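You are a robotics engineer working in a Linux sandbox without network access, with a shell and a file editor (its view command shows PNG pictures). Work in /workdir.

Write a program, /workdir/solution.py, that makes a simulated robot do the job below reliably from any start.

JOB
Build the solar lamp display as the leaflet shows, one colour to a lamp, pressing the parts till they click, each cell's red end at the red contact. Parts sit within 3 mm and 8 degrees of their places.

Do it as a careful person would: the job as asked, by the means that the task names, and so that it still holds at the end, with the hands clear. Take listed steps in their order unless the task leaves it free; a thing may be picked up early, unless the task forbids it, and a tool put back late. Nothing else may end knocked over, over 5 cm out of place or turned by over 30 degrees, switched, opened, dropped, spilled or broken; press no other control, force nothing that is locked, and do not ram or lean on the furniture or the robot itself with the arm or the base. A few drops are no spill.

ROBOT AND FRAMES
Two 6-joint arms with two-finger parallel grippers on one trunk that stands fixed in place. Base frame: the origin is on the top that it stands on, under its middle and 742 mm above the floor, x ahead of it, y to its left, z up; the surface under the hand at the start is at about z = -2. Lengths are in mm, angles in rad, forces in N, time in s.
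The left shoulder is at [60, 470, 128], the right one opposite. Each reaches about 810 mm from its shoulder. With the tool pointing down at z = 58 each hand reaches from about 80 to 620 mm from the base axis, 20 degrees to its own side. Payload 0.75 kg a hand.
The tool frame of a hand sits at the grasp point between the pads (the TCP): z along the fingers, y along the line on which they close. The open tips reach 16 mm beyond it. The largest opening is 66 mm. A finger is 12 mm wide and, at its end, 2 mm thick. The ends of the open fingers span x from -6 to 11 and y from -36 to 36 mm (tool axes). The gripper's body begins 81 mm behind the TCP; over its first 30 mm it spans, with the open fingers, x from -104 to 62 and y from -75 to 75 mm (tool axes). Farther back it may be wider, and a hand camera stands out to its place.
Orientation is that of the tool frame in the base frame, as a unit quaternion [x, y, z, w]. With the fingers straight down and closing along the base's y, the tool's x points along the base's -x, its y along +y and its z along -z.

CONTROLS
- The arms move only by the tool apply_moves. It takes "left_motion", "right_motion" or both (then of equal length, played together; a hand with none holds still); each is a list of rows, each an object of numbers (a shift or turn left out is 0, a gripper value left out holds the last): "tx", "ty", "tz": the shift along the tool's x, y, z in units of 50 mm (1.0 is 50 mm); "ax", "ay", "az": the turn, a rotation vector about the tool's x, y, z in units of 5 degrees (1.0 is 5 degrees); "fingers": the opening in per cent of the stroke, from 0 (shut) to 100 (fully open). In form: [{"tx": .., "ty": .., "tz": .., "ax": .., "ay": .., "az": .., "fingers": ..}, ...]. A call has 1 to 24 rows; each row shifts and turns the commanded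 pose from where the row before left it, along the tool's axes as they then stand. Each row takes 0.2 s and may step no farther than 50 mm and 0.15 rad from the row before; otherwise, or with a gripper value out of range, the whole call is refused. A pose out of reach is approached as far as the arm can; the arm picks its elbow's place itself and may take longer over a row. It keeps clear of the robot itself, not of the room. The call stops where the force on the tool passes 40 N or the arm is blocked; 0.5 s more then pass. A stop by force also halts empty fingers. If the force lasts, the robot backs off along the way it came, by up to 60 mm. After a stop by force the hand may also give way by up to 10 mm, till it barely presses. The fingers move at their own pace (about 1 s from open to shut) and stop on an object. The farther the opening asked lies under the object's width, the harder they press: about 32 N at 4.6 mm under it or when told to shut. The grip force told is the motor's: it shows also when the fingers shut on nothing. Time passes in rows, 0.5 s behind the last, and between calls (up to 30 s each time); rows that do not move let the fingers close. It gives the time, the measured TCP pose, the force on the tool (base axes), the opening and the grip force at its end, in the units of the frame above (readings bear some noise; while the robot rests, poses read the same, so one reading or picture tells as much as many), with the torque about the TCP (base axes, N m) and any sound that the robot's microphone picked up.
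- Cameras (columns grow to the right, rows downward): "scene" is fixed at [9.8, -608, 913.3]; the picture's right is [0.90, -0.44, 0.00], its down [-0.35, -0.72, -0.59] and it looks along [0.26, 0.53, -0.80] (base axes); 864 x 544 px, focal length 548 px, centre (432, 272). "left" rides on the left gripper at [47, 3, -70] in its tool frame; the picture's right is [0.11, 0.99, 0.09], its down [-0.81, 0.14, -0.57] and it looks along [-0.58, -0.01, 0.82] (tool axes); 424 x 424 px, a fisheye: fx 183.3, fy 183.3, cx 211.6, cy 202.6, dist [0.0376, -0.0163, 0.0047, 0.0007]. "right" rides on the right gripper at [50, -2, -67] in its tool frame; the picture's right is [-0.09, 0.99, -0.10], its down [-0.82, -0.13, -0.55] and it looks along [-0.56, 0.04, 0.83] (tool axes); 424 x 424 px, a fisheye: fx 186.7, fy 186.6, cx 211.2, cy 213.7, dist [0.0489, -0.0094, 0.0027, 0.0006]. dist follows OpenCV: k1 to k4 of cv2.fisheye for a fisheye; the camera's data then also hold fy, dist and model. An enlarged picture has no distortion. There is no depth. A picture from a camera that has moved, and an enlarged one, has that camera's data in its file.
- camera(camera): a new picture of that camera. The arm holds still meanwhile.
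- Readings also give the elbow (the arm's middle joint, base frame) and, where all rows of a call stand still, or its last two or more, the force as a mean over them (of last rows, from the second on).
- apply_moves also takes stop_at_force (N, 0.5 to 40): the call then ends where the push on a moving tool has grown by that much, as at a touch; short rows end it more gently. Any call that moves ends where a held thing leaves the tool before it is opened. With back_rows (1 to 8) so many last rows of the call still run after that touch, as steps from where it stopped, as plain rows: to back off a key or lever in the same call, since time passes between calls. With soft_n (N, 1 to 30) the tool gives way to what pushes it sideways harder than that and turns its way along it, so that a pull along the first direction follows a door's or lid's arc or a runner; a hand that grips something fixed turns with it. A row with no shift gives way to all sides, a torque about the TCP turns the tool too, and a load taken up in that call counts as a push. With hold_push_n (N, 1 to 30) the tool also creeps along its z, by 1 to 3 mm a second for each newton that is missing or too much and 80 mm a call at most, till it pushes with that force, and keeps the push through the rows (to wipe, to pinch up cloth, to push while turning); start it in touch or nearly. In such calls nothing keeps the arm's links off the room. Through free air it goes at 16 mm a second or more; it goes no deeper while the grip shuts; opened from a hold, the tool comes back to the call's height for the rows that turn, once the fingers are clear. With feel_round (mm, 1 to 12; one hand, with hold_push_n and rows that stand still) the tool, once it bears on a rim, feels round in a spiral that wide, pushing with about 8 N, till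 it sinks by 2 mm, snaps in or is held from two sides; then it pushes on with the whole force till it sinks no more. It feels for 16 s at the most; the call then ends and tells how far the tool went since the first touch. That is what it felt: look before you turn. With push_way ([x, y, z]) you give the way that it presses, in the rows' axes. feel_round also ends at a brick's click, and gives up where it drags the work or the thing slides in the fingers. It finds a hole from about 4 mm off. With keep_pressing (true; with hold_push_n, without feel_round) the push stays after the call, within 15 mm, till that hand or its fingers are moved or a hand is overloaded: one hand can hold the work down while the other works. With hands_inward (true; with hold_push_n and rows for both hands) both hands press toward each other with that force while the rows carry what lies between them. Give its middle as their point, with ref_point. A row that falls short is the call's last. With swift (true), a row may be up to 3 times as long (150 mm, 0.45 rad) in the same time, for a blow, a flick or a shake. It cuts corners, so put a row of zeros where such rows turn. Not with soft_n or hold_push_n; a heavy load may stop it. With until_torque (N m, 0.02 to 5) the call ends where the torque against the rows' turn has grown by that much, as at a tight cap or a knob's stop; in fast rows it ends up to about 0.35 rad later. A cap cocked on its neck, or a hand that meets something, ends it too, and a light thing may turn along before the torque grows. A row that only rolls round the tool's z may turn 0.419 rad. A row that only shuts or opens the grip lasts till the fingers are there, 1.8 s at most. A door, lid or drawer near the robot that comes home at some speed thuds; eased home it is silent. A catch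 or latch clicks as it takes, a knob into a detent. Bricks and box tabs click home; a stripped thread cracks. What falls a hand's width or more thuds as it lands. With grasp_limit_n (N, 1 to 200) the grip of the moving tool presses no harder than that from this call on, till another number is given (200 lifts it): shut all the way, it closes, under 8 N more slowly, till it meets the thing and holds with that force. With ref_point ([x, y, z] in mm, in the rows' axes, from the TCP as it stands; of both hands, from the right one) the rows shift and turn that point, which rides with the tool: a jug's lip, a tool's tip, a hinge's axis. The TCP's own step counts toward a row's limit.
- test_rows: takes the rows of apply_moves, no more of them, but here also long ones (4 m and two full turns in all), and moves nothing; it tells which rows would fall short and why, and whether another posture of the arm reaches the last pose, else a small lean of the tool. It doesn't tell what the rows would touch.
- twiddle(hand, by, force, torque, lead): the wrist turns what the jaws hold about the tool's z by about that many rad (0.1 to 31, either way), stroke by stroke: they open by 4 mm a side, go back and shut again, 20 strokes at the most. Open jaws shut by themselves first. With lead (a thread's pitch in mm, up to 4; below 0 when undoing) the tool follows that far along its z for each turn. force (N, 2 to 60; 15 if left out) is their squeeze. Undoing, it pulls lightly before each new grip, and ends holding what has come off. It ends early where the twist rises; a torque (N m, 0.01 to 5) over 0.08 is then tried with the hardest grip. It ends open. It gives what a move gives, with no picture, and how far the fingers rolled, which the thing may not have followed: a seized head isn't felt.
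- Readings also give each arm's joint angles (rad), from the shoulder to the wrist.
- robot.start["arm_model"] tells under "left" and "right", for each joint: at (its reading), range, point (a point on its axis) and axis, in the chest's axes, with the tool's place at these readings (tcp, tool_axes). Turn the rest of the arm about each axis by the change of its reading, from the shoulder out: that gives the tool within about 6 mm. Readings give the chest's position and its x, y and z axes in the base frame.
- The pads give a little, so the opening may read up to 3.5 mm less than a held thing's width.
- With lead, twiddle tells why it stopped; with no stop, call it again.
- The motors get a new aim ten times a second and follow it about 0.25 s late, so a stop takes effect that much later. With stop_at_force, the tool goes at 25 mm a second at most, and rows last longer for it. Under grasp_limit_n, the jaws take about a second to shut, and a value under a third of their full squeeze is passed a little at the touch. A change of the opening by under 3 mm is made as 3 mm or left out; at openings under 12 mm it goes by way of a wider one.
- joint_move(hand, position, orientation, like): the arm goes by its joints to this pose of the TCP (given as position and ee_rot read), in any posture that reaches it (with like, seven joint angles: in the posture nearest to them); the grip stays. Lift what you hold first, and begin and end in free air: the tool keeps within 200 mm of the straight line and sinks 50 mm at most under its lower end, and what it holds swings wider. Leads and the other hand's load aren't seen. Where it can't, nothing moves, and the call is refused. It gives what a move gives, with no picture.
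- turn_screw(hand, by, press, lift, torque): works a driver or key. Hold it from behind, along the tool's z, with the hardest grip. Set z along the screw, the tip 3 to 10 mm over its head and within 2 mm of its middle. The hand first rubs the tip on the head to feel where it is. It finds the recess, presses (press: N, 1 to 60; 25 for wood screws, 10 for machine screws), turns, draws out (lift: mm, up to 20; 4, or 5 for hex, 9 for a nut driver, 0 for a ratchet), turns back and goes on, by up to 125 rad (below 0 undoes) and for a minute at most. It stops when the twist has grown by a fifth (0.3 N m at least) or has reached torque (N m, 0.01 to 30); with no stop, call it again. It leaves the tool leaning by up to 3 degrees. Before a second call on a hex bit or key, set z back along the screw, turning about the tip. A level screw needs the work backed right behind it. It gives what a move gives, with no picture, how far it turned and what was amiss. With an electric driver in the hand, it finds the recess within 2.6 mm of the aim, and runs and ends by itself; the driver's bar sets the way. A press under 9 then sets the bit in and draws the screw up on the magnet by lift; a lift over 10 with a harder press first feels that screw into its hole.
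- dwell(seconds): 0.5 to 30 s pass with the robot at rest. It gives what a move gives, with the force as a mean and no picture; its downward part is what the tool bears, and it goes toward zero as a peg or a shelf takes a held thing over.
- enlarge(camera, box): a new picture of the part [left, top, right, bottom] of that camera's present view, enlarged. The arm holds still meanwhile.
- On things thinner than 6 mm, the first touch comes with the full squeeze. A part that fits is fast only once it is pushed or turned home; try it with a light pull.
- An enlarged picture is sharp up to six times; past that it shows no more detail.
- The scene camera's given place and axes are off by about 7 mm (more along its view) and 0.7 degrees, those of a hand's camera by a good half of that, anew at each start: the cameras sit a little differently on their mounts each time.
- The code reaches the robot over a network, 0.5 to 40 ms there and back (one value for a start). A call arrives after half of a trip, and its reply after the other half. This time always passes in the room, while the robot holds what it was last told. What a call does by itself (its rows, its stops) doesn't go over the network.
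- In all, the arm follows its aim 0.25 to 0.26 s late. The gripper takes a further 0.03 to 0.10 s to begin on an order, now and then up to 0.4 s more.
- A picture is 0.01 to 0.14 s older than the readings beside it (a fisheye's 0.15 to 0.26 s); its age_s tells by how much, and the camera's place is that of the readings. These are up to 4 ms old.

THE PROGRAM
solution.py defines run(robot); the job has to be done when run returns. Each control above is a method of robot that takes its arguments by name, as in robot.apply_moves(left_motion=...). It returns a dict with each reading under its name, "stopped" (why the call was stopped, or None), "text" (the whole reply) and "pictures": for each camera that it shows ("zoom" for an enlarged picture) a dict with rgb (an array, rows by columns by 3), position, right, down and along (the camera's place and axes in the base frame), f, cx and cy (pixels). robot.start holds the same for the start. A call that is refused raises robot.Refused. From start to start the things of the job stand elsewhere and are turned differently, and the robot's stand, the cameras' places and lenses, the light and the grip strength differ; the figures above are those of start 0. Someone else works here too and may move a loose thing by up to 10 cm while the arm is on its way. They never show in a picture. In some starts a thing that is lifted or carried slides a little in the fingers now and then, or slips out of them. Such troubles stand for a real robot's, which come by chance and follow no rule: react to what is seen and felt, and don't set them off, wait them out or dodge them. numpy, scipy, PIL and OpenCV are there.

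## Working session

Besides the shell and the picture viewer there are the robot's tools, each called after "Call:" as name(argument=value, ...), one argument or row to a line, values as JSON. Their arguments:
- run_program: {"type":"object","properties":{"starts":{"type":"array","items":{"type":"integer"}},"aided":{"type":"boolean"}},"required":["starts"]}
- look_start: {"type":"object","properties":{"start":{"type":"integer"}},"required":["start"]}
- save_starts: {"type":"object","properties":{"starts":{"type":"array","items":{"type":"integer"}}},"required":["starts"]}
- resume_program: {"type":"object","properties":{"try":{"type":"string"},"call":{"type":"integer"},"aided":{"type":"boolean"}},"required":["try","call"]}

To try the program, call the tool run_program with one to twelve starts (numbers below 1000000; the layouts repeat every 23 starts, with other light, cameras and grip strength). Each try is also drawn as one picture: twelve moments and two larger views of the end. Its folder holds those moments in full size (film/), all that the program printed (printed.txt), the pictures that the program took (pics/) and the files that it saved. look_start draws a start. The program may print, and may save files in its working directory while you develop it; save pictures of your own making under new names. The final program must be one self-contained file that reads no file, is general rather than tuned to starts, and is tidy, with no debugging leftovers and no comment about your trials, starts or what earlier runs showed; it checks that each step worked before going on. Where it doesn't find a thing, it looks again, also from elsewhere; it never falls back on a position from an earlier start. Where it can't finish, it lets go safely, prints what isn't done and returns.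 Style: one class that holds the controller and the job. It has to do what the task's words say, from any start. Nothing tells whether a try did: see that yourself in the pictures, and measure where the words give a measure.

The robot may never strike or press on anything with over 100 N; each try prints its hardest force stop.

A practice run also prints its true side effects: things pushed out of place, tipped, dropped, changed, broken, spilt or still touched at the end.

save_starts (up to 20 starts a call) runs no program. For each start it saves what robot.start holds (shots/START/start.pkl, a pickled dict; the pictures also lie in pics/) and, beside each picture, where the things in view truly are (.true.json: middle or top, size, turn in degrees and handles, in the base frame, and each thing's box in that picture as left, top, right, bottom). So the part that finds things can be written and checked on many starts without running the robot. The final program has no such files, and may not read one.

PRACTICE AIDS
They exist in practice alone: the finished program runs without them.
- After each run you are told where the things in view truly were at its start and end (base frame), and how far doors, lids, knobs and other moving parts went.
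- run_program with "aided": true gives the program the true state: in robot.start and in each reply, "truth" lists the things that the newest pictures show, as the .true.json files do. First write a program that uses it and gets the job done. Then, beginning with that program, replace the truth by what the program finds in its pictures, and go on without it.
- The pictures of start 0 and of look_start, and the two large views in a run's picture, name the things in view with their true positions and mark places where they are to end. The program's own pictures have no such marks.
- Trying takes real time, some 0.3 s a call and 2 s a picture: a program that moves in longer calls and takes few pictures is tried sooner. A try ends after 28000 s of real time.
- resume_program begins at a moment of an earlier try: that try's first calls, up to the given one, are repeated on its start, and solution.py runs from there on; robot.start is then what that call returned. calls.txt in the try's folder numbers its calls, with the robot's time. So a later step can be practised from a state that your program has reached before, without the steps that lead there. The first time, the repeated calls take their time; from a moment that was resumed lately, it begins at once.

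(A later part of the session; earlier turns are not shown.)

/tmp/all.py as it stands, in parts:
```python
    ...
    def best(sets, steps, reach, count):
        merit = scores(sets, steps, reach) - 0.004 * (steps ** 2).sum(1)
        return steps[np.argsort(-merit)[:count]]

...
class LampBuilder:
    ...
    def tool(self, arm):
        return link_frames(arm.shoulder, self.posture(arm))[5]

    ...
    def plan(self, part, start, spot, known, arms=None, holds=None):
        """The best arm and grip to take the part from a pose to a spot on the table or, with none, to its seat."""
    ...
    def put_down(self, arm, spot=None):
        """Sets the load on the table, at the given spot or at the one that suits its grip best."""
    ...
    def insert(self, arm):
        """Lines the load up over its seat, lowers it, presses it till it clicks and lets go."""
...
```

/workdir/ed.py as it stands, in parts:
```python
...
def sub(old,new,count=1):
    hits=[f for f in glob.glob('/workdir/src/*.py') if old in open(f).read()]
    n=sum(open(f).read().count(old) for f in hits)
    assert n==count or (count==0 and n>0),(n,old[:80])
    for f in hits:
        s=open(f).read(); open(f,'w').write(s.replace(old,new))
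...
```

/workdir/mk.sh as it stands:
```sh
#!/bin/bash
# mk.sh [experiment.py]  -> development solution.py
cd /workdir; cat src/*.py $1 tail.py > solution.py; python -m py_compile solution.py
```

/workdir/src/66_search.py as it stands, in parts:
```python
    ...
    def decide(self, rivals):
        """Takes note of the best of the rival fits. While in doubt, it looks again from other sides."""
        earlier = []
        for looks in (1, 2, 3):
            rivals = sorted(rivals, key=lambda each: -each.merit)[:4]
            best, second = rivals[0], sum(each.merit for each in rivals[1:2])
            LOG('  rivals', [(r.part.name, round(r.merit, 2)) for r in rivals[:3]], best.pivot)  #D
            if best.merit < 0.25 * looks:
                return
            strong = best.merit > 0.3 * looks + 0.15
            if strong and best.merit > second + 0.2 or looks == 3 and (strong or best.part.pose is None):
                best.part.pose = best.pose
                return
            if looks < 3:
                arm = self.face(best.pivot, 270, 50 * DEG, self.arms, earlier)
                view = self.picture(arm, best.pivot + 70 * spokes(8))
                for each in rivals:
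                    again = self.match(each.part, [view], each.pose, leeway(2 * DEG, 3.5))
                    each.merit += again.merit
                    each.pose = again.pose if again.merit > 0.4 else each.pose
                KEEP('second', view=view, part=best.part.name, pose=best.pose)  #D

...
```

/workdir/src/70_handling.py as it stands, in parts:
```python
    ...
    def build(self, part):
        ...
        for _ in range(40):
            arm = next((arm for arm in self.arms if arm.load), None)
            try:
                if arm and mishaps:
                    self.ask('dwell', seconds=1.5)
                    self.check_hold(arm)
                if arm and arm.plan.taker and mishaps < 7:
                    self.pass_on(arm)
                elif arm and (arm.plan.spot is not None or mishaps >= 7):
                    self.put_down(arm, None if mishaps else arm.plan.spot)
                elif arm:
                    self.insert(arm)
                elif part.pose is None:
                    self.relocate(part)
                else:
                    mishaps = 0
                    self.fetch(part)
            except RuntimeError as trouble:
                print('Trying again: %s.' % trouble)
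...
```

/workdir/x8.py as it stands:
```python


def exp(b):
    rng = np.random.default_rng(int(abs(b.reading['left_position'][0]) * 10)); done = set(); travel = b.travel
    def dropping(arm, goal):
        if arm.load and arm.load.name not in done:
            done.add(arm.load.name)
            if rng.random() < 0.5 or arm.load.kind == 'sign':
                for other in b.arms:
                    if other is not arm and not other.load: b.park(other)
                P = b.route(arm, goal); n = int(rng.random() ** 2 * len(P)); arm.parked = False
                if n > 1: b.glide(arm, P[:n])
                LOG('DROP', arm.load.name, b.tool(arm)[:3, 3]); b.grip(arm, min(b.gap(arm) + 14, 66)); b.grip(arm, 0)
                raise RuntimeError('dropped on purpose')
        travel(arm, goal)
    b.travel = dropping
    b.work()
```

```bash
cd /workdir && cat ed.py | head -30 && python - <<'E'
import sys; sys.path.insert(0,'/workdir')
from ed import *
sub("""                elif arm and (arm.plan.spot is not None or mishaps >= 7):
                    self.put_down(arm, None if mishaps else arm.plan.spot)
""","""                elif arm and mishaps >= 7:
                    self.put_down(arm)
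                    part.pose, part.last = None, self.tool(arm)[:3, 3]
                elif arm and arm.plan.spot is not None:
                    self.put_down(arm, None if mishaps else arm.plan.spot)
""")
sub("if best.merit < 0.25 * looks:","if best.merit < (0.21 if self.thorough and best.part.pose is None else 0.25) * looks:")
E
./mk.sh x8.py; cp -r src /tmp/src_032; echo ok
```

```text
import glob
def sub(old,new,count=1):
    hits=[f for f in glob.glob('/workdir/src/*.py') if old in open(f).read()]
    n=sum(open(f).read().count(old) for f in hits)
    assert n==count or (count==0 and n>0),(n,old[:80])
    for f in hits:
        s=open(f).read(); open(f,'w').write(s.replace(old,new))
def redef(name,new):
    "replace a whole def (function or method)"
    import re
    for f in glob.glob('/workdir/src/*.py'):
        s=open(f).read(); m=re.search(r'^( {0,4})def %s\('%name,s,re.M)
        if m and (len(m.group(1))==len(new)-len(new.lstrip(' ')) or not new):
            ind=len(m.group(1)); e=re.search(r'\n\n+(?= {0,%d}\S)|\n*\Z'%ind,s[m.end():])
            open(f,'w').write(s[:m.start()]+new.rstrip('\n')+s[m.end()+(e.start() if new else e.end()):]); return
    raise KeyError(name)
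ok
```

Call:
run_program(
  starts=[8,23,24,25],
  aided=true,
)

```text
start 8: the program ran to its end; ended at 2024 s after 1393 calls; force stops 0; side effects: none; picture: runs/032_start8/film.png
truly, at the start (base frame, mm): lamp display stand middle [268.0, 137.0, 21.0], turned -13.0 degrees; price sign middle [420.0, 333.0, 46.0], turned -5.0 degrees; black lamp tube middle [466.0, 362.0, 51.0], turned -157.0 degrees; black lamp lens middle [415.0, -218.0, 21.0], turned -34.0 degrees; black lamp head middle [508.0, -134.0, 5.0], turned -122.0 degrees; rechargeable cell middle [262.0, 533.0, -3.0], turned -89.0 degrees; black lamp lid middle [264.0, -475.0, 2.0], turned 110.0 degrees; white lamp spike middle [302.0, 470.0, 4.0], turned -134.0 degrees; white lamp tube middle [635.0, 414.0, 2.0], turned 51.0 degrees; white lamp lens middle [86.0, -87.0, 21.0], turned -160.0 degrees; white lamp head middle [487.0, 37.0, 5.0], turned -30.0 degrees; rechargeable cell middle [188.0, 273.0, -3.0], turned 42.0 degrees; white lamp lid middle [564.0, -194.0, 2.0], turned 142.0 degrees; orange lamp spike middle [480.0, 597.0, 0.0], turned 67.0 degrees; orange lamp tube middle [251.0, 286.0, 2.0], turned -77.0 degrees; orange lamp lens middle [490.0, -314.0, 21.0], turned 67.0 degrees
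truly, at the end (base frame, mm): lamp display stand middle [268.0, 137.0, 21.0], turned -13.0 degrees; price sign middle [420.0, 333.0, 46.0], turned -5.0 degrees; black lamp tube middle [141.0, 168.0, 110.0], turned -161.0 degrees; black lamp lens middle [141.0, 168.0, 179.0], turned -30.0 degrees; black lamp head middle [141.0, 168.0, 217.0], turned -13.0 degrees; black lamp lid middle [264.0, -475.0, 2.0], turned 110.0 degrees; white lamp tube middle [233.0, 146.0, 101.0], turned 66.0 degrees; white lamp lens middle [233.0, 146.0, 160.0], turned -148.0 degrees; white lamp head middle [233.0, 146.0, 198.0], turned -13.0 degrees; rechargeable cell middle [141.0, 168.0, 228.0], turned -13.0 degrees; white lamp lid middle [238.0, -22.0, 2.0], turned -35.0 degrees; orange lamp tube middle [325.0, 124.0, 91.0], turned 48.0 degrees; orange lamp lens middle [325.0, 124.0, 141.0], turned -1.0 degrees; orange lamp head middle [325.0, 124.0, 180.0], turned -14.0 degrees; rechargeable cell middle [233.0, 146.0, 210.0], turned -14.0 degrees; orange lamp lid middle [325.0, 124.0, 190.0], turned 167.0 degrees
Trying again: dropped on purpose.
Trying again: the white spike is not in the fingers.
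Trying again: the orange lens did not go into its seat.
Trying again: dropped on purpose.
Trying again: the orange head is not in the fingers.
Trying again: dropped on purpose.
Trying again: the white head is not in the fingers.
Trying again: dropped on purpose.
Trying again: the orange cell is not in the fingers.
Trying again: the orange cell is not where it was.
Trying again: dropped on purpose.
Trying again: the black cell is not in the fingers.
Trying again: dropped on purpose.
Trying again: the orange lid is not in the fingers.
Trying again: dropped on purpose.
Trying again: the white lid is not in the fingers.
Stopping: the white lid could not be seated.
Not done: white lid, black lid, price sign.

start 23: the program ran to its end; ended at 1553 s after 993 calls; force stops 0; side effects: none; picture: runs/032_start23/film.png
truly, at the start (base frame, mm): lamp display stand middle [273.0, 41.0, 28.0], turned -91.0 degrees; price sign middle [303.0, 313.0, 53.0], turned -2.0 degrees; black lamp spike middle [391.0, 90.0, 9.0], turned -46.0 degrees; black lamp tube middle [328.0, 384.0, 59.0], turned -12.0 degrees; black lamp lens middle [530.0, -300.0, 28.0], turned 98.0 degrees; black lamp head middle [493.0, -377.0, 13.0], turned -159.0 degrees; rechargeable cell middle [204.0, 454.0, 14.0], turned 94.0 degrees; black lamp lid middle [285.0, -464.0, 10.0], turned 173.0 degrees; white lamp spike middle [411.0, 493.0, 10.0], turned -56.0 degrees; white lamp tube middle [452.0, 270.0, 10.0], turned 50.0 degrees; white lamp lens middle [381.0, 3.0, 28.0], turned -98.0 degrees; white lamp head middle [28.0, -330.0, 13.0], turned 35.0 degrees; rechargeable cell middle [233.0, 326.0, 14.0], turned -36.0 degrees; white lamp lid middle [380.0, -222.0, 10.0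], turned -132.0 degrees; orange lamp spike middle [196.0, 355.0, 16.0], turned -83.0 degrees; orange lamp tube middle [369.0, 200.0, 10.0], turned -84.0 degrees
truly, at the end (base frame, mm): lamp display stand middle [273.0, 41.0, 28.0], turned -91.0 degrees; price sign middle [303.0, 313.0, 53.0], turned -2.0 degrees; black lamp spike middle [274.0, 171.0, 48.0], turned 12.0 degrees; black lamp tube middle [274.0, 171.0, 117.0], turned -30.0 degrees; black lamp lens middle [274.0, 171.0, 185.0], turned 178.0 degrees; black lamp head middle [482.0, -78.0, 14.0], turned -155.0 degrees; rechargeable cell middle [204.0, 454.0, 14.0], turned 94.0 degrees; black lamp lid middle [285.0, -464.0, 10.0], turned 173.0 degrees; white lamp tube middle [273.0, 77.0, 108.0], turned -167.0 degrees; white lamp lens middle [273.0, 77.0, 166.0], turned -139.0 degrees; white lamp head middle [273.0, 77.0, 204.0], turned -91.0 degrees; rechargeable cell middle [233.0, 326.0, 14.0], turned -36.0 degrees; white lamp lid middle [380.0, -222.0, 10.0], turned -132.0 degrees; orange lamp tube middle [272.0, -16.0, 98.0], turned -164.0 degrees; orange lamp lens middle [272.0, -16.0, 148.0], turned 175.0 degrees; orange lamp head middle [272.0, -16.0, 185.0], turned -91.0 degrees
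Trying again: dropped on purpose.
Trying again: the black spike is not in the fingers.
Trying again: dropped on purpose.
Trying again: the orange tube is not in the fingers.
Trying again: dropped on purpose.
Trying again: the white tube is not in the fingers.
Trying again: the white tube is not where it was.
Trying again: dropped on purpose.
Trying again: the white lens is not in the fingers.
Trying again: dropped on purpose.
Trying again: the black lens is not in the fingers.
Trying again: the black lens is not where it was.
Trying again: the black lens is not where it was.
Trying again: the black lens is not where it was.
Trying again: the black lens is not where it was.
Trying again: the black lens is not where it was.
Trying again: dropped on purpose.
Trying again: the orange head is not in the fingers.
Trying again: dropped on purpose.
Trying again: the black head is not in the fingers.
Stopping: the black head was not found.
Not done: black head, orange cell, white cell, black cell, orange lid, white lid, black lid, price sign.

start 24: the program ran to its end; ended at 2098 s after 1443 calls; force stops 0; side effects: none; picture: runs/032_start24/film.png
truly, at the start (base frame, mm): lamp display stand middle [288.0, -109.0, 26.0], turned 124.0 degrees; price sign middle [372.0, 141.0, 48.0], turned 6.0 degrees; black lamp spike middle [333.0, 67.0, 8.0], turned 92.0 degrees; black lamp tube middle [403.0, 173.0, 53.0], turned 157.0 degrees; black lamp lens middle [390.0, -659.0, 26.0], turned 148.0 degrees; black lamp head middle [477.0, -465.0, 12.0], turned -45.0 degrees; rechargeable cell middle [125.0, 355.0, 5.0], turned -35.0 degrees; black lamp lid middle [369.0, -351.0, 9.0], turned -75.0 degrees; white lamp spike middle [482.0, 246.0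, 8.0], turned 62.0 degrees; white lamp tube middle [373.0, 404.0, 9.0], turned -49.0 degrees; white lamp lens middle [273.0, -583.0, 26.0], turned -175.0 degrees; white lamp head middle [289.0, -360.0, 12.0], turned -156.0 degrees; rechargeable cell middle [214.0, 254.0, 5.0], turned 69.0 degrees; white lamp lid middle [581.0, -500.0, 9.0], turned 70.0 degrees; orange lamp spike middle [249.0, 356.0, 8.0], turned 126.0 degrees; orange lamp tube middle [198.0, 97.0, 9.0], turned 130.0 degrees
truly, at the end (base frame, mm): lamp display stand middle [288.0, -109.0, 26.0], turned 124.0 degrees; price sign middle [372.0, 141.0, 48.0], turned 6.0 degrees; black lamp tube middle [353.0, -206.0, 105.0], turned 79.0 degrees; black lamp lens middle [353.0, -206.0, 166.0], turned -147.0 degrees; black lamp head middle [353.0, -206.0, 200.0], turned 123.0 degrees; rechargeable cell middle [353.0, -206.0, 209.0], turned 123.0 degrees; black lamp lid middle [369.0, -351.0, 9.0], turned -75.0 degrees; white lamp tube middle [306.0, -136.0, 97.0], turned -16.0 degrees; white lamp lens middle [306.0, -136.0, 149.0], turned -119.0 degrees; white lamp head middle [306.0, -136.0, 183.0], turned 123.0 degrees; rechargeable cell middle [260.0, -66.0, 175.0], turned 140.0 degrees; white lamp lid middle [581.0, -500.0, 9.0], turned 70.0 degrees; orange lamp tube middle [260.0, -66.0, 88.0], turned -153.0 degrees; orange lamp lens middle [260.0, -66.0, 132.0], turned -73.0 degrees; orange lamp head middle [260.0, -66.0, 166.0], turned 139.0 degrees; rechargeable cell middle [306.0, -136.0, 193.0], turned 124.0 degrees
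Trying again: dropped on purpose.
Trying again: the orange spike is not in the fingers.
Trying again: the black tube cannot get there in this grip.
Trying again: the black tube cannot get there in this grip.
Trying again: the black tube cannot get there in this grip.
Trying again: the black tube cannot get there in this grip.
Trying again: the black tube cannot get there in this grip.
Trying again: the black tube cannot get there in this grip.
Trying again: the black tube cannot get there in this grip.
Trying again: dropped on purpose.
Trying again: the white head is not in the fingers.
Trying again: dropped on purpose.
Trying again: the orange cell is not in the fingers.
Trying again: dropped on purpose.
Trying again: the white cell is not in the fingers.
Trying again: the white cell is not in the fingers.
Trying again: the white cell has slid in the fingers.
Trying again: dropped on purpose.
Trying again: the orange lid is not in the fingers.
Trying again: the orange lid is not where it was.
Trying again: the orange lid did not go into its seat.
Trying again: the orange lid has slid in the fingers.
Trying again: the orange lid did not go into its seat.
Trying again: the orange lid did not go into its seat.
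Trying again: the orange lid did not go into its seat.
Trying again: the orange lid did not go into its seat.
Trying again: the orange lid did not go into its seat.
Stopping: the orange lid could not be seated.
Not done: orange lid, white lid, black lid, price sign.

start 25: the program ran to its end; ended at 2163 s after 1338 calls; force stops 0; side effects: none; picture: runs/032_start25/film.png
truly, at the start (base frame, mm): lamp display stand middle [339.0, -58.0, 27.0], turned -83.0 degrees; price sign middle [378.0, 186.0, 53.0], turned 9.0 degrees; black lamp spike middle [442.0, 409.0, 6.0], turned 24.0 degrees; black lamp tube middle [411.0, 251.0, 58.0], turned -173.0 degrees; black lamp lens middle [419.0, -528.0, 27.0], turned 62.0 degrees; black lamp head middle [676.0, -425.0, 12.0], turned 13.0 degrees; rechargeable cell middle [191.0, 356.0, 3.0], turned 32.0 degrees; black lamp lid middle [515.0, -6.0, 8.0], turned -23.0 degrees; white lamp spike middle [446.0, 57.0, 7.0], turned -94.0 degrees; white lamp tube middle [500.0, 160.0, 8.0], turned 61.0 degrees; white lamp lens middle [545.0, -187.0, 27.0], turned 151.0 degrees; white lamp head middle [346.0, -342.0, 12.0], turned 1.0 degrees; rechargeable cell middle [252.0, 315.0, 12.0], turned 94.0 degrees; white lamp lid middle [482.0, -412.0, 8.0], turned -91.0 degrees; orange lamp spike middle [195.0, 303.0, 6.0], turned 3.0 degrees; orange lamp tube middle [260.0, 243.0, 16.0], turned -149.0 degrees
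truly, at the end (base frame, mm): lamp display stand middle [339.0, -58.0, 27.0], turned -83.0 degrees; price sign middle [381.0, 186.0, 53.0], turned 9.0 degrees; black lamp spike middle [323.0, 75.0, 48.0], turned 126.0 degrees; black lamp tube middle [323.0, 75.0, 119.0], turned -129.0 degrees; black lamp lens middle [323.0, 75.0, 189.0], turned 162.0 degrees; black lamp head middle [117.0, -257.0, 12.0], turned 11.0 degrees; rechargeable cell middle [191.0, 356.0, 3.0], turned 32.0 degrees; black lamp lid middle [515.0, -6.0, 8.0], turned -23.0 degrees; white lamp spike middle [335.0, -21.0, 48.0], turned 41.0 degrees; white lamp tube middle [335.0, -21.0, 109.0], turned 44.0 degrees; white lamp lens middle [335.0, -21.0, 170.0], turned -175.0 degrees; white lamp head middle [335.0, -21.0, 209.0], turned -83.0 degrees; rechargeable cell middle [254.0, 313.0, 12.0], turned 94.0 degrees; white lamp lid middle [482.0, -412.0, 8.0], turned -91.0 degrees; orange lamp spike middle [346.0, -117.0, 48.0], turned -34.0 degrees; orange lamp tube middle [346.0, -117.0, 100.0], turned 170.0 degrees
Trying again: dropped on purpose.
Trying again: the orange spike is not in the fingers.
Trying again: the orange tube lies a little differently.
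Trying again: dropped on purpose.
Trying again: the black tube has slid in the fingers.
Trying again: the black tube did not go into its seat.
Trying again: the black tube has slid in the fingers.
Trying again: the black tube is not seen well in the hand.
Trying again: the black tube has slid in the fingers.
Trying again: the black tube has slid in the fingers.
Trying again: dropped on purpose.
Trying again: the orange lens is not in the fingers.
Trying again: dropped on purpose.
Trying again: the orange head is not in the fingers.
Trying again: dropped on purpose.
Trying again: the white head is not in the fingers.
Trying again: dropped on purpose.
Trying again: the black head is not in the fingers.
Trying again: the black head lies a little differently.
Trying again: the black head lies a little differently.
Trying again: the black head lies a little differently.
Trying again: the black head lies a little differently.
Trying again: the black head lies a little differently.
Trying again: the black head lies a little differently.
Trying again: the black head lies a little differently.
Trying again: the black head lies a little differently.
Trying again: the black head lies a little differently.
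Trying again: the black head lies a little differently.
Trying again: the black head lies a little differently.
Trying again: the black head lies a little differently.
Trying again: the black head lies a little differently.
Trying again: the black head lies a little differently.
Trying again: the black head lies a little differently.
Trying again: the black head lies a little differently.
Trying again: the black head lies a little differently.
Trying again: the black head lies a little differently.
Stopping: the black head could not be seated.
Not done: black head, orange cell, white cell, black cell, orange lid, white lid, black lid, price sign.
```

```bash
cd /workdir && cat lg.sh && grep -n "DROP white lid" runs/032_start8/log.txt; awk '/DROP white lid/{f=1} f' runs/032_start8/log.txt | cut -c1-170 | head -50
```

```text
#!/bin/bash
# lg.sh RUN FROMCALL TOCALL [exclude regex]
awk -v a=$2 -v z=$3 '{n=substr($2,2)+0} n>=a && n<=z' /workdir/runs/$1/log.txt | grep -v -E "says: stops so far: [0-9]+, the hardest at [0-9]+ N$|${4:-rivals}" | cut -c1-${W:-140}
398:1318.6 #959 DROP white lid [ 557.  -185.3   68.1]
1318.6 #959 DROP white lid [ 557.  -185.3   68.1]
1321.0 #961 TROUBLE dropped on purpose
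1327.6 #965 TROUBLE the white lid is not in the fingers
1333.0 #969   rivals [('white lid', 0.58)] [ 475.2 -231.7    3.4]
1333.0 #969 white lid cost 63.8 right lean -145 open 66 RELAY [240.  -20.   15.2]
1350.6 #974   see 0.97 0.97 [ 473.7 -232.3    3. ] [-1.5 -0.6 -0.4] [ 0.1 -0.4  0. ]
1354.5 #978   see 0.96 0.96 [ 473.6 -232.2    2.9] [-0.1  0.1 -0.1] [ 0.1 -0.   0. ]
1356.2 #979   down [ 0.1  0.4 -0.9]
1357.6 #980   gap 58.2 59.8 32.9 [-0.   0.5 -1. ]
1364.0 #984   held 0.96 [ 0.  -0.1 -0. ] [-0.5 -0.1 -0.3]
1373.5 #991 white lid cost 63.8 right lean -145 open 66 RELAY [240.  -20.   15.2]
1383.3 #995   see 0.97 0.97 [239.3 -19.7   3.4] [-0.   0.5  0.3] [ 0.1 -0.1 -0. ]
1390.6 #1001   see 0.97 0.97 [239.4 -19.9   3.4] [ 0.1 -0.2  0. ] [ 0.1 -0.  -0. ]
1392.3 #1002   down [ 1.6 -0.4 -1.3]
1395.6 #1005   gap 58.5 59.8 32.9 [0.9 0.6 1.1]
1399.9 #1009   held 0.96 [ 0.2 -0.   0.2] [-0.5  0.4 -0.4]
1409.2 #1016 white lid cost 63.8 right lean -145 open 66 RELAY [240.  -20.   15.2]
1418.2 #1020   see 0.97 0.97 [240.3 -19.5   3.2] [-0.2  0.3  0.2] [ 0.1 -0.1 -0. ]
1426.9 #1027   see 0.97 0.96 [240.3 -19.7   3.4] [-0.1 -0.2  0.2] [ 0. -0. -0.]
1428.7 #1028   down [-1.7 -2.3 -2.1]
1431.9 #1031   gap 58.8 59.8 33.2 [ 1.   0.8 -0.7]
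1436.2 #1035   held 0.96 [ 0.6 -0.   0.3] [-0.7 -0.  -0.5]
1445.5 #1042 white lid cost 63.8 right lean -145 open 66 RELAY [240.  -20.   15.2]
1455.1 #1046   see 0.97 0.97 [239.4 -19.1   3.3] [0.1 0.4 0.3] [-0.1 -0.1 -0. ]
1459.0 #1050   see 0.96 0.96 [239.1 -19.3   3.4] [-0.3 -0.2  0.1] [0.1 0.  0. ]
1460.7 #1051   down [-0.  -0.7  0.3]
1462.1 #1052   gap 58.5 59.8 32.4 [0.  0.3 0.4]
1466.4 #1056   held 0.96 [ 0.1 -0.   0.3] [-0.9 -0.1 -0.6]
1475.8 #1063 white lid cost 63.8 right lean -145 open 66 RELAY [240.  -20.   15.2]
1486.4 #1067   see 0.97 0.97 [237.  -20.6   3.5] [-0.2 -0.3  0.4] [ 0.1 -0.4 -0. ]
1491.8 #1072   see 0.97 0.97 [236.9 -20.5   3.4] [-0.1  0.2 -0.1] [-0.  -0.1 -0. ]
1493.8 #1073   down [-0.2  0.9 -0.3]
1495.2 #1074   gap 58.5 59.8 32.8 [-0.4  0.7 -0.8]
1499.5 #1078   held 0.96 [ 0.1  0.1 -0.2] [ 0.2 -0.1  0.2]
1508.7 #1085 white lid cost 63.8 right lean -145 open 66 RELAY [240.  -20.   15.2]
1526.6 #1090   see 0.97 0.97 [239.7 -20.8   3.6] [-0.5  0.7  0.4] [ 0.3 -0.  -0. ]
1532.0 #1095   see 0.96 0.96 [239.5 -21.1   3.5] [-0.1 -0.3 -0.1] [-0. -0.  0.]
1533.7 #1096   down [ 0.6 -0.2 -0.7]
1535.3 #1097   gap 58.8 59.8 33.0 [ 0.5  0.5 -0.9]
1548.8 #1102   held 0.96 [-3.5  0.   4.8] [0.2 0.3 0.1]
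1558.1 #1109 white lid cost 63.8 right lean -145 open 66 RELAY [240.  -20.   15.2]
1567.6 #1113   see 0.97 0.97 [240.6 -19.    3.3] [-0.   0.1  0. ] [ 0.  -0.2 -0. ]
1575.0 #1119   see 0.96 0.96 [240.7 -19.1   3.3] [ 0.1 -0.1  0. ] [0. 0. 0.]
1576.7 #1120   down [ 0.7 -0.8 -0. ]
1578.1 #1121   gap 58.2 59.8 32.3 [ 0.3 -0.8 -0.2]
1585.1 #1125   held 0.96 [-1. -0.  1.] [0.3 0.6 0.2]
1594.5 #1132 white lid cost 63.8 right lean -145 open 66 RELAY [240.  -20.   15.2]
1605.2 #1136   see 0.97 0.97 [241.2 -19.5   3.4] [ 0.2 -0.1 -1.1] [ 0.  -0.1 -0. ]
1609.1 #1140   see 0.96 0.96 [241.  -19.4   3.4] [-0.2  0.1  0. ] [0.1 0.  0. ]
1611.0 #1141   down [-1.  -0.1  1. ]
```

```bash
cd /workdir && awk '/DROP black head/{f=1} f' runs/032_start25/log.txt | cut -c1-170 | head -40; echo; awk '/DROP black head/{f=1} f' runs/032_start23/log.txt | cut -c1-170 | head -30
```

```text
1214.7 #846 DROP black head [ 585.2 -451.8  218. ]
1216.5 #847    says: heard: thud
1218.0 #848 TROUBLE dropped on purpose
1224.5 #852 TROUBLE the black head is not in the fingers
1228.7 #856   rivals [('black lid', 0.38), ('black head', 0.26)] [ 597.7 -455.6   -0. ]
1235.0 #859   rivals [('black lid', 0.85), ('black head', 0.69)] [ 597.7 -455.6   -0. ]
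1243.2 #863   rivals [('black lid', 1.31), ('black head', 1.13)] [ 597.7 -455.6   -0. ]
1267.0 #877   rivals [('black lid', 0.77), ('black head', 0.12)] [516.6  -5.6   8.9]
1302.4 #894   rivals [('black lid', 0.27), ('black head', 0.26)] [ 595.8 -455.9    5.8]
1308.2 #897   rivals [('black lid', 0.73), ('black head', 0.71)] [ 595.8 -455.9    5.8]
1316.0 #901   rivals [('black lid', 1.19), ('black head', 1.16)] [ 595.8 -455.9    5.8]
1371.5 #929   rivals [('black lid', 0.66), ('black head', 0.09)] [516.3  -6.2   7.2]
1468.1 #976   rivals [('black head', 0.24), ('black lid', 0.06)] [ 597.4 -455.8    9.8]
1473.0 #979   rivals [('black head', 0.69), ('black lid', 0.16)] [ 597.4 -455.8    9.8]
1480.7 #983   rivals [('black head', 1.12), ('black lid', 0.19)] [ 597.4 -455.8    9.8]
1480.7 #983 black head cost 63.4 right lean -135 open 66 RELAY [ 120.  -260.    25.3]
1491.2 #987   see 0.58 0.41 [ 596.7 -454.6    9.1] [ 0.6 -0.4  0.1] [  -3.4    0.9 -180. ]
1492.3 #988 TROUBLE the black head lies a little differently
1492.3 #988 black head cost 63.4 right lean -135 open 66 RELAY [ 120.  -260.    25.3]
1509.2 #993   see 0.54 0.38 [ 597.5 -453.8   10.3] [0.8 0.8 1.3] [-0.4  0.1  0. ]
1517.6 #1000   see 0.54 0.38 [ 597.2 -453.7   10.3] [-0.3  0.2 -0. ] [-0.1 -0.1  0. ]
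1519.3 #1001   down [ 0.6 -0.1 -0.1]
1520.7 #1002    MOVED black head [606.0, -451.0, 21.0] [595.0, -454.0, 12.0] 180
1520.7 #1002   gap 58.6 60.0 33.2 [ 0.5 -0.  -0.3]
1531.9 #1007   held 0.51 [ 0.2 -0.2  0.2] [-0.1  1.1 -0. ]
1541.4 #1014 black head cost 63.4 right lean -135 open 66 RELAY [ 120.  -260.    25.3]
1551.9 #1018   see 0.59 0.42 [ 120.8 -260.1   12. ] [-0.2  1.2 -0.4] [ -2.5   3.6 179.9]
1553.0 #1019 TROUBLE the black head lies a little differently
1553.0 #1019 black head cost 63.4 right lean -135 open 66 RELAY [ 280.  -360.    25.3]
1568.2 #1024   see 0.56 0.4 [ 120.6 -261.6   11.9] [ 0.3 -1.4  0. ] [-0.4  1.6 -0. ]
1575.2 #1030   see 0.58 0.4 [ 120.9 -261.5   11.5] [ 0.3  0.1 -0.3] [  3.4   7.1 179.8]
1576.9 #1031   down [-0.2 -0.4  0.6]
1578.3 #1032   gap 58.6 60.0 32.8 [-0.3 -0.5  0.3]
1584.0 #1036   held 0.61 [-0.2  0.   0.3] [-0.2  1.4 -0.2]
1593.2 #1043 black head cost 63.4 right lean -135 open 66 RELAY [ 280.  -360.    25.3]
1602.3 #1047   see 0.6 0.42 [ 281.5 -360.4   10.9] [ 0.2 -0.2  0.1] [  -2.6    3.3 -179.9]
1603.4 #1048 TROUBLE the black head lies a little differently
1603.4 #1048 black head cost 63.4 right lean -135 open 66 RELAY [ 280.  -360.    25.3]
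1614.8 #1052   see 0.61 0.43 [ 282.1 -360.6   11. ] [0.7 0.  0.1] [-0.6  0.6  0. ]
1620.3 #1057   see 0.58 0.41 [ 282.1 -360.1   10.5] [-0.   0.6 -0.4] [-0.2 -0.2  0. ]

1289.5 #853 DROP black head [ 474.3 -110.6  204.7]
1290.8 #854    says: heard: thud
1292.3 #855 TROUBLE dropped on purpose
1299.1 #859 TROUBLE the black head is not in the fingers
1304.9 #863   rivals [('black lid', 0.12), ('black head', 0.09)] [483.7 -70.6   9.2]
1311.1 #868   rivals [('black lid', 0.1), ('black head', 0.05)] [480.3 -93.   25. ]
1350.2 #889   rivals [('black lid', 0.25), ('black head', 0.12)] [487.3 -81.    9. ]
1357.4 #892   rivals [('black lid', 0.42), ('black head', 0.17)] [487.3 -81.    9. ]
1372.3 #899   rivals [('black lid', 0.12), ('black head', 0.06)] [484.8 -80.3  26.8]
1405.1 #917   rivals [('black lid', 0.07), ('black head', 0.0)] [ 153.8 -556.2   24.3]
1423.1 #926   rivals [('black lid', 0.15), ('black head', 0.06)] [476.1 -87.5  25.8]
1428.7 #930   rivals [('black lid', 0.18), ('black head', 0.08)] [487.4 -78.    9.4]
1506.9 #971   rivals [('black lid', 0.23), ('black head', 0.12)] [481.4 -83.1   8.5]
1518.7 #977   rivals [('black lid', 0.06), ('black head', 0.04)] [482.9 -70.4   8.5]
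1530.0 #984   rivals [('black lid', 0.05), ('black head', 0.01)] [ 155.  -419.2   25.5]
1546.5 #991 STOPPING Traceback (most recent call last):
  File "solution.py", line 1907, in work
    self.build(part)
    ~~~~~~~~~~^^^^^^
  File "solution.py", line 1871, in build
    self.relocate(part)
    ~~~~~~~~~~~~~^^^^^^
  File "solution.py", line 1837, in relocate
    raise LookupError('the %s was not found' % part.name)
LookupError: the black head was not found

1552.7 #993 real 933 cpu 183
```

```bash
cd /workdir && grep -n -E "TRUE|DROP|MOVED" runs/032_start24/log.txt | cut -c1-150 | tail -22; awk '/DROP orange lid/{f=1} f' runs/032_start24/log.txt | cut -c1-170 | head -60
```

```text
41: 281.3 #169 DROP orange spike [251.8 -45.3 164.6]
62: 351.0 #222   TRUE orange spike [ 0.1 -0.8 -0.7] -16 0
81: 403.5 #263   TRUE white spike [ 0.1  0.2 -0.7] -77 0
99: 464.1 #307   TRUE black spike [-0.4  0.4 -0.7] 63 0
118: 510.5 #346   TRUE orange tube [ 0.1 -0.8 -0.3] 68 0
138: 563.4 #385   TRUE white tube [0.1 0.2 0.3] -141 0
174: 669.3 #458   TRUE black tube [-0.4  0.4 -0.1] -45 0
211: 760.1 #531   TRUE white lens [0.1 0.2 0.2] 117 0
229: 802.8 #568   TRUE black lens [-0.4  0.4  0.4] 89 0
252: 868.9 #620 DROP white head [ 330.9 -174.4  334.4]
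278:1011.3 #706   TRUE white head [0.1 0.2 0.2] -1 0
295:1060.6 #742   TRUE black head [-0.4  0.4  0.5] -1 0
302:1092.0 #756 DROP orange cell [243.9  -3.3 273.6]
326:1163.0 #810   TRUE orange cell [ 0.1 -0.8  1.1] 0 7
333:1193.9 #824 DROP white cell [242.8  -3.6 122.6]
384:1331.7 #932    MOVED white lens [306.0, -136.0, 149.0] [304.0, -138.0, 149.0] 2
385:1331.7 #932    MOVED white head [306.0, -136.0, 183.0] [303.0, -139.0, 183.0] 2
386:1333.0 #933    MOVED white lens [304.0, -138.0, 149.0] [306.0, -136.0, 149.0] 0
387:1333.0 #933    MOVED white head [303.0, -139.0, 183.0] [306.0, -136.0, 183.0] 0
411:1440.4 #1001   TRUE black cell [-0.4  0.4  0.6] -1 0
418:1462.7 #1013 DROP orange lid [ 247.2 -512.1   69.9]
1462.7 #1013 DROP orange lid [ 247.2 -512.1   69.9]
1465.5 #1015 TROUBLE dropped on purpose
1472.3 #1019 TROUBLE the orange lid is not in the fingers
1476.2 #1024   rivals [('orange lid', 0.54)] [ 273.8 -437.1   11.2]
1476.2 #1024 orange lid cost 63.8 right lean -145 open 66 RELAY [ 200.  -260.    20.6]
1492.9 #1029   see 0.94 0.87 [ 273.8 -437.9    9.5] [-0.1 -0.7 -1.7] [-0.5 -0.2  0. ]
1496.9 #1033   see 0.93 0.85 [ 274.  -438.     9.4] [ 0.2 -0.1 -0.2] [-0.1 -0.   0. ]
1498.7 #1034   down [-0.5  0.8  0.1]
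1500.3 #1035   gap 51.4 52.8 32.3 [-0.3  0.6 -0.8]
1506.1 #1039   held 0.93 [-0.2 -0.   0.4] [0.3 0.3 0.2]
1515.5 #1046 orange lid cost 63.8 right lean -145 open 66 RELAY [ 200.  -260.    20.6]
1533.7 #1051   see 0.94 0.79 [ 199.1 -259.6   10.1] [ 0.2 -0.4  0.1] [-0.3 -0.   0. ]
1540.8 #1057   see 0.93 0.76 [ 198.8 -259.6   10. ] [-0.3  0.1 -0.1] [-0.1 -0.   0. ]
1542.5 #1058   down [-1.5 -0.4  0.4]
1543.9 #1059   gap 52.2 52.8 33.1 [-1.8 -0.8 -0.8]
1549.2 #1063   held 0.92 [-0.1  0.1  0.2] [0.3 0.6 0.2]
1558.9 #1070 orange lid cost 63.8 right lean -145 open 66 RELAY [ 200.  -260.    20.6]
1570.2 #1074   see 0.94 0.78 [ 200.3 -261.8   10. ] [ 0.4 -0.2  0.1] [ 0.2  0.1 -0. ]
1574.0 #1078   see 0.92 0.77 [ 200.3 -261.9   10.1] [-0.  -0.   0.2] [-0.  0.  0.]
1575.7 #1079   down [ 0.9 -0.1  0.7]
1577.3 #1080   gap 51.4 52.8 32.9 [ 1.  -0.8  0.3]
1582.6 #1084   held 0.91 [ 0.4 -0.  -0.3] [ 0.1 -0.2  0.1]
1591.8 #1091 orange lid cost 63.8 right lean -145 open 66 RELAY [ 500.  -120.    20.6]
1602.8 #1095   see 0.93 0.71 [ 200.7 -261.6   10.2] [ 0.2 -0.2 -0.2] [0.3 0.5 0. ]
1606.7 #1099   see 0.92 0.65 [ 200.7 -261.5   10.2] [ 0.   0.1 -0. ] [0.  0.1 0. ]
1608.4 #1100   down [0.3 0.3 0.6]
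1610.0 #1101   gap 51.8 52.8 32.4 [ 0.5 -0.1  0.1]
1625.3 #1106   held 0.92 [-0.9 -0.  -0.2] [ 0. -0.  0.]
1636.2 #1114 orange lid cost 63.8 right lean -145 open 66 RELAY [ 500.  -120.    20.6]
1646.5 #1118   see 0.94 0.84 [ 499.4 -119.1    8.6] [-0.6 -0.1 -0. ] [-0.1  0.   0. ]
1650.4 #1122   see 0.93 0.83 [ 499.4 -119.1    8.8] [-0.  -0.   0.2] [0. 0. 0.]
1652.2 #1123   down [-0.   0.2  0.9]
1653.6 #1124   gap 51.4 52.8 32.9 [-0.1  0.1  0.2]
1657.8 #1128   held 0.92 [-0.2 -0.1  0.3] [ 0.1 -0.3  0.1]
1667.0 #1135 orange lid cost 63.8 right lean -145 open 66 RELAY [ 200.  -260.    20.6]
1679.6 #1139   see 0.94 0.85 [ 499.6 -120.1    8.6] [-0.3  0.8  0.1] [ 0.   0.1 -0. ]
1686.7 #1145   see 0.93 0.8 [ 499.6 -120.4    8.8] [-0.  -0.3  0.2] [ 0.1 -0.  -0. ]
1688.4 #1146   down [-0.6 -0.1  0.2]
1690.0 #1147   gap 51.8 52.8 32.1 [-0.2  0.   0.3]
1700.2 #1152   held 0.93 [-0.6 -0.1 -0.3] [0.1 0.8 0.1]
1709.6 #1159 orange lid cost 63.8 right lean -145 open 66 RELAY [ 200.  -260.    20.6]
1726.7 #1164   see 0.01 0.0 [ 200.6 -258.5    9.9] [-0.4 -0.5  0.1] [ 0. -0. -0.]
1726.7 #1164   WRONG? white lid 0.0 0.0
1726.7 #1164   WRONG? black lid 0.0 0.0
1727.8 #1165 TROUBLE the orange lid is not where it was
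1732.0 #1172   rivals [('orange lid', 0.5)] [ 264.7 -298.5   12.7]
1732.0 #1172 orange lid cost 0.0 right lean -25 open 66 
1738.0 #1176   see 0.56 0.5 [ 263.9 -299.    11.7] [-0.8 -0.5 -1. ] [ 0.1 -0.4  0. ]
1743.5 #1181   see 0.53 0.46 [ 263.8 -299.    11.3] [-0.  -0.  -0.3] [-0.2 -0.1  0. ]
1745.3 #1182   down [-0.5  0.   0.6]
1746.7 #1183   gap 51.8 52.8 32.9 [-0.4  0.6  0.2]
1757.5 #1188   held 0.39 [-0.4  0.   1.3] [-0.1  1.  -0.1]
1757.5 #1190   seat 0.64 0.68 408 [-0.2 -0.6  1.1] [-0.2 -0.3 -0. ] [-0.1  0.2  0.3]
1763.0 #1195   held 0.4 [-0.1 -0.   0.1] [-0.  -0.1 -0. ]
1763.0 #1197   seat 0.67 0.65 315 [-0.2 -0.5  1.4] [-0.3 -0.2 -0.1] [-0.3  0.2  0.4]
1763.0 #1197   hover [-0.   0.8  7.6]
1765.2 #1198   press 0 False [0.1, 1.4, 14.8] [ 2.7  2.2 10.7]
1766.5 #1199   press 6 False [-1.0, -0.2, 18.1] [ 1.8  1.4 10.6]
1767.6 #1200 TROUBLE the orange lid did not go into its seat
1771.8 #1204   held 0.4 [-0.   0.  -0.2] [ 0.1  0.5 -0.2]
```

```bash
cd /workdir && grep -n -B12 -A22 -m1 "cannot get there" runs/032_start24/log.txt | cut -c1-170
```

```text
135- 555.8 #377   press 12 False [2.7, -2.1, 13.0] [0.1 0.6 1. ]
136- 556.7 #378   press 18 True [-3.4, 4.9, 18.6] [-0.2  0.3  0.1]
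137- 563.4 #385   after 0.74 [0.7 0.7 0.1] [-0.4  0.4  0.2]
138- 563.4 #385   TRUE white tube [0.1 0.2 0.3] -141 0
139- 563.4 #385 STATE white tube
140- 563.4 #385 black tube cost 4.2 left lean -55 open 36 
141- 568.9 #389   flipped 0.51 0.62
142- 568.9 #389   see 0.7 0.62 [406.1 169.9  52. ] [0.3 0.7 0.3] [ 0.2 -0.3 -0. ]
143- 572.7 #393   flipped 0.51 0.62
144- 572.7 #393   see 0.69 0.62 [406.4 169.8  52.3] [ 0.3 -0.3  0.2] [-0.1 -0.1 -0. ]
145- 574.8 #394   down [-0.2 -1.4  0.2]
146- 575.9 #395   gap 19.2 20.4 32.8 [-0.  -1.5 -2.3]
147: 578.0 #396 TROUBLE the black tube cannot get there in this grip
148- 580.0 #397 TROUBLE the black tube cannot get there in this grip
149- 582.1 #398 TROUBLE the black tube cannot get there in this grip
150- 584.1 #399 TROUBLE the black tube cannot get there in this grip
151- 586.1 #400 TROUBLE the black tube cannot get there in this grip
152- 588.1 #401 TROUBLE the black tube cannot get there in this grip
153- 590.1 #402 TROUBLE the black tube cannot get there in this grip
154- 601.5 #407   held 0.84 [ 0.5 -0.3 -0.8] [ 0.4  1.5 -0.6]
155- 614.0 #419   rivals [('black tube', 0.64), ('black lid', 0.13), ('black lens', 0.05)] [119.1  93.3   7. ]
156- 614.0 #419 black tube cost 1.4 right lean -65 open 36 
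157- 630.8 #425   flipped 0.52 0.67
158- 630.8 #425   see 0.72 0.67 [118.8  93.7   9.6] [-0.3  0.   1.2] [-0.4 -1.8  0.5]
159- 636.1 #430   flipped 0.5 0.66
160- 636.1 #430   see 0.71 0.66 [118.5  93.8   9.6] [-0.3  0.1 -0.2] [-0.1 -0.2  0. ]
161- 637.8 #431   down [-0.3 -1.  -1. ]
162- 638.9 #432   gap 18.9 20.4 32.8 [-0.3 -1.  -1.1]
163- 651.6 #437   held 0.72 [ 1.1 -0.   0.2] [-0.   0.7 -0. ]
164- 651.6 #439   seat 0.71 0.74 197 [-1.6  0.6 -2.4] [ 0.1 -0.2 -0.1] [ 0.9 -1.2  1.3]
165- 656.9 #444   held 0.71 [-0.  0. -0.] [-0.  0. -0.]
166- 656.9 #446   seat 0.74 0.72 196 [-1.6  0.5 -2.1] [ 0.1 -0.3 -0.2] [ 0.8 -1.3  1.1]
167- 656.9 #446   hover [-0.   0.   7.8]
168- 658.8 #447   press 0 False [1.0, -1.7, 6.2] [0.2 0.4 3.8]
169- 659.7 #448   press 6 False [-4.7, 0.4, 1.9] [-0.5 -0.2 -4.3]
```

```bash
cd /workdir && cat src/30_catalogue.py src/47_parts.py
```

```text
# ---------------------------------------------------------------- the things of the job
# Sizes are nominal; their common scale is measured on the stand. A part's z axis points up in
# the built lamp, but a cell's points to its red end.

COLOURS = ('orange', 'white', 'black')
STEPS = ('spike', 'tube', 'lens', 'head', 'cell', 'lid')
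STAND_TOP = 58
HOLES = (-125, -35, 55)
SLOT = 135
RACK_TOP = 8
STRIPE_PITCH = 4.25
SPINS = {'head': range(0, 180, 20), 'lid': range(0, 90, 18), 'sign': range(0, 180, 20)}
HUES = (('orange',), ('black', 'dark'), ('white', 'glass'), ('green', 'red'), ('yellow',))
TUBE_LENGTHS = {'orange': 64, 'white': 82, 'black': 100}
GLASSES = {'orange': [(14, 20), (25, 52), (25, 58)],
           'white': [(14, 20), (23, 25.6), (28, 40), (26.5, 50), (25, 58)],
           'black': [(22, 20), (25, 23.7), (25, 58)]}


def part_shape(kind, colour):
    if kind == 'spike':
        return union(turned([(1.5, 0), (7.45, 20), (7.45, 50)], colour), turned([(11, 50), (11, 56)], colour),
                     turned([(8, 56), (8, 77), (5.9, 80)], colour))
    if kind == 'tube':
        top = TUBE_LENGTHS[colour]
        return union(turned([(11, 0), (11, top - 14)], colour), ring(9.5, 0 * Z, -Z),
                     turned([(8.95, top - 14), (8.95, top - 2.2), (7.3, top)], colour))
    if kind == 'lens':
        return union(turned([(14.1, 0), (14.1, 20)], 'dark' if colour == 'black' else colour),
                     turned(GLASSES[colour], 'glass', 1), ring(22, 58 * Z))
    if kind == 'head':
        return union(turned([(20, 0), (21.6, 2), (21.6, 7)], colour), turned([(28, 7), (28, 13.1)], colour),
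                     turned([(24.6, 13.1), (24.6, 16), (22.8, 17)], colour),
                     block((15, 18.8), (-5, 5), (17, 29), 'red'), block((-18.8, -15), (-5, 5), (17, 29), None),
                     *(block((-3.8, 3.8), ys, (17, 21.3), colour) for ys in ((7.4, 10.1), (-10.1, -7.4))))
    if kind == 'cell':
        return union(turned([(6.2, 0), (7, 0.8), (7, 19.1)], 'green', 1),
                     turned([(7, 19.1), (7, 26.2), (6.2, 27)], 'red'), turned([(3, 27), (3, 28)], None))
    if kind == 'lid':
        return union(turned([(28.5, 0), (28.5, 21), (26.5, 23)], colour), rectangle((-17, 17), (-17, 17), 23.3),
                     solid_only(list(itertools.product((-17, 17), (-17, 17), (23, 23.3))), None))
    return union(block((-7.8, 7.8), (-2, 2), (0, 52), 'yellow'), block((-30, 30), (-2, 2), (52, 90), 'yellow'),
                 *(line((-29, 2 * side, 78.8), (29, 2 * side, 78.8), side * Y) for side in (-1, 1)))


def hold_at(height, width, reach, lean, cost=0.0, leans=range(-145, 146, 10), across=0 * Z, aside=0, final=True,
            run_up=0):
    """A way to hold a part.

    The pads close at this height, on its axis or aside of it, and their tips go past that point by the reach.
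    Leans are the angles in degrees between tool and axis; lean is the best. Only a final hold can seat the part.
    The hand comes from above, or with a run-up along its fingers.
    """
    return Record(point=np.array([aside, 0, height]), width=width, reach=reach, lean=lean, cost=cost, leans=leans,
                  across=turn(across), final=final, run_up=run_up)


# Holds that leave the middle of the sign's board to the other hand.
OFFERS = [hold_at(72, 4, 5, 55, 0, range(15, 76, 10), aside=21),
          hold_at(72, 4, 5, -65, 1, range(-75, -24, 10), aside=-21),
          *(hold_at(height, 15.6, 1.7, 90, 4, (-90, 90), 90 * DEG * Z) for height in (40, 20))]


def fitting_of(kind, colour):
    """How a part is handled.

    level: its height over the stand's foot when it is home; depth: how far it goes in; crown: how far above its
    level fingertips can press on it; folds: how many of its turned positions are alike; tilts: how many degrees it
    may be from upright when loose, and how likely that is; rests: the tilts at which it may be put down.
    """
    tube = TUBE_LENGTHS.get(colour, 0)
    head = STAND_TOP + tube + 43
    if kind == 'spike':
        return dict(level=STAND_TOP - 50, depth=50, crown=80, folds=24, tilts={83: 1, 95: 1, 0: 0.7}, rests=(83,),
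                    holds=[hold_at(68, 16, 6, -55), hold_at(38, 15, 4, -75, 3, final=False)])
    if kind == 'tube':
        return dict(level=STAND_TOP + 6, depth=24, crown=tube, folds=24, tilts={90: 1, 0: 1, 180: 0.7}, rests=(90,),
                    holds=[hold_at(36, 22, 6, -50), hold_at(tube - 22, 22, 6, -50, 0.7), hold_at(18, 22, 5, -50, 1.5)])
    if kind == 'lens':
        height, width, lying = {'orange': (53, 50, 78), 'white': (41, 56, 71), 'black': (48, 50, 90)}[colour]
        return dict(level=STAND_TOP + tube - 8, depth=14, crown=49, folds=24, tilts={0: 1, 180: 0.7, lying: 0.9},
                    rests=(0, lying), holds=[hold_at(height, width, 6, -25)])
    if kind == 'head':
        return dict(level=head, depth=7, crown=17, folds=1, tilts={0: 1, 180: 0.6}, rests=(0, 180),
                    holds=[hold_at(10, 56, 3.5, -25)])
    if kind == 'cell':
        leans = [*range(-140, -39, 10), *range(40, 141, 10)]
        return dict(level=head + 24, depth=13, crown=7, folds=24, tilts={90: 1, 0: 0.7, 180: 0.7}, rests=(90,),
                    holds=[*(hold_at(14 + off, 14, 3, 90, abs(off) / 3, leans) for off in (0, -6, 6)),
                           hold_at(14, 28, 3.5, 0, 3, (0,), 90 * DEG * X, final=False)])
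    if kind == 'lid':
        return dict(level=head + 13, depth=15, crown=23, folds=2, tilts={0: 1, 180: 0.6, 90: 0.6}, rests=(0, 180),
                    holds=[hold_at(12, 57, 6, -25)])
    return dict(level=STAND_TOP - 30, depth=30, crown=90, folds=2, tilts={0: 1, 90: 0.9}, rests=(90,),
                holds=[hold_at(72, 4, 6, -35, 0, range(-85, 86, 10)),
                       *(hold_at(80, 4, 5, -35, 1, range(-85, 86, 10), aside=off) for off in (-20, 20)),
                       hold_at(76, 60, 6, -35, 2, range(-75, 76, 10), 90 * DEG * Z),
                       hold_at(71, 60, 1.7, -90, 5, (-90, 90), 90 * DEG * Z),
                       hold_at(40, 15.6, 1.7, 90, 0, (-90, 90), 90 * DEG * Z, final=False),
                       hold_at(40.5, 15.6, 4, -70, 5, range(-83, -47, 5), 90 * DEG * Z, run_up=16)])


def resting(part, tilt, angle, place):
    """The pose of a part that lies at this tilt and heading, with its middle over the place."""
    pose = turn(angle * Z) @ turn(tilt * DEG * Y) @ turn(90 * DEG * Z * (part.kind == 'sign'))
    below = np.r_[carry(pose, middle_of(part.shape))[:2], carry(pose, corners_of(part.shape))[:, 2].min()]
    return shift(place - below) @ pose


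def stand_shape():
    return union(block((-180, 180), (-55, 55), (0, 56.4), 'wood'),
                 block((-178.3, 178.3), (-53.8, 53.8), (56.4, STAND_TOP), 'green'),
                 *(ring(8, x * X + STAND_TOP * Z) for x in HOLES),
                 rectangle((SLOT - 8.6, SLOT + 8.6), (-2.7, 2.7), STAND_TOP))


def rack_shape():
    rows = (-39, 21, 81)
    return union(block((-89.5, 89.5), (-112, 112), (0, RACK_TOP), 'wood'),
                 block((-29.2, 10.5), (-68.8, 110.7), (RACK_TOP, 61.6), 'wood'),
                 block((-4.4, 55.2), (-110.8, -84.7), (RACK_TOP, 35.4), 'wood'),
                 *(ring(8.4, np.array([-9.3, y, 61.6])) for y in rows),
                 *(moved(turned([(6.8, RACK_TOP), (6.8, 22.6)], 'wood'), shift([59.3, y, 0])) for y in rows))


SHEET = turn(-90 * DEG * Z) @ turn(57.5 * DEG * X)
PLAN_MIDDLE, PLAN_SCALE = np.array([103, 45, 0]), 0.5217


def leaflet_shape():
    """The leaning sheet with the frames of its panels and of its plan of the display."""
    plan = moved(rectangle((-180, 180), (-55, 55), 0), shift(PLAN_MIDDLE), PLAN_SCALE)
    sheet = union(block((-215.7, 215.7), (0, 307.7), (-1, 0), 'white'), plan,
                  rectangle((-206.5, 206.5), (6.3, 275.5), 0),
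                  *(line((-206, y, 0), (206, y, 0)) for y in (95.5, 185.6)),
                  *(line((x, 95 if x else 6, 0), (x, 275, 0)) for x in (-103.6, 0, 103.6)))
    return union(moved(sheet, SHEET), solid_only(list(itertools.product((5, 200), (-216, 216), (-1, 0))), 'white'))




# ---------------------------------------------------------------- parts in pictures

def likeness(view, shape, pose, screens):
    """How well the shape's picture has the colours that it should have. Hidden or clear spots count half."""
    eye, solids = view.pose[:3, 3], moved_solids(shape, pose)

    def hiding(solids, screens):
        inner = np.vstack([(solid.corners + solid.corners.mean(0)) / 2 for solid in solids])
        return [screen for screen in screens if behind(screen, inner, eye, 0).any()]

    free, hits, screens = np.ones(view.usable.shape, bool), {}, hiding(solids, screens)
    for solid in sorted(solids, key=lambda solid: length(solid.corners.mean(0) - eye)):
        pixels = covered(view, [solid]) & free
        free &= ~pixels
        if solid.colour:
            seen = view.usable & ~covered(view, hiding([solid], screens))
            shown = np.where(seen[pixels], colours_of(view)[solid.colour][pixels], 0.5)
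            shown = shown.clip(0.5 * (solid.colour == 'glass'))
            hits[solid.colour] = np.r_[hits.get(solid.colour, np.full(100, 0.5)), shown]
    return np.prod([shown.mean() for shown in hits.values()]) ** (1 / len(hits))


def respun(part, view, found, screens=()):
    """A better fit for a head or a lid, which can turn about its axis with little to show for it."""
    spread = leeway(np.array([0.3, 0.3, 2]) * DEG, 0.3, found.pose)
    fits = [fit(part.shape, [view], found.pose @ turn(angle * DEG * Z), spread, screens, 60)
            for angle in range(-16, 17, 4) if part.kind in ('head', 'lid')]
    return max(fits + [found], key=lambda each: each.score + 0.02 * (each is found))


def right_way_round(kind, view, pose, scale):
    """Turns a head by its red contact, and a lid by the stripes on its panel, which run along its y axis."""
    warm, _, light = shades_of(view)
    if kind == 'head':
        contact = np.array(list(itertools.product([17], (-3, 0, 3), (21, 24, 27)))) * scale
        options = [pose, pose @ turn(np.pi * Z)]
        return max(options, key=lambda each: lookup(warm, project(view, carry(each, contact))).mean())
    if kind == 'lid':
        grid = np.stack(np.broadcast_arrays(*np.ogrid[-15:15:120j, -13:13:40j], 23.3), -1)
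        ripple = np.hanning(len(grid)) * np.cos(2 * np.pi * grid[:, 0, 0] / STRIPE_PITCH)
        options = [pose, pose @ turn(np.pi / 2 * Z)]
        first, second = (ripple @ lookup(light, project(view, carry(each, grid * scale))).mean(1) for each in options)
        return options[int(second > 2 * abs(first) + 0.1)]
    return pose
```

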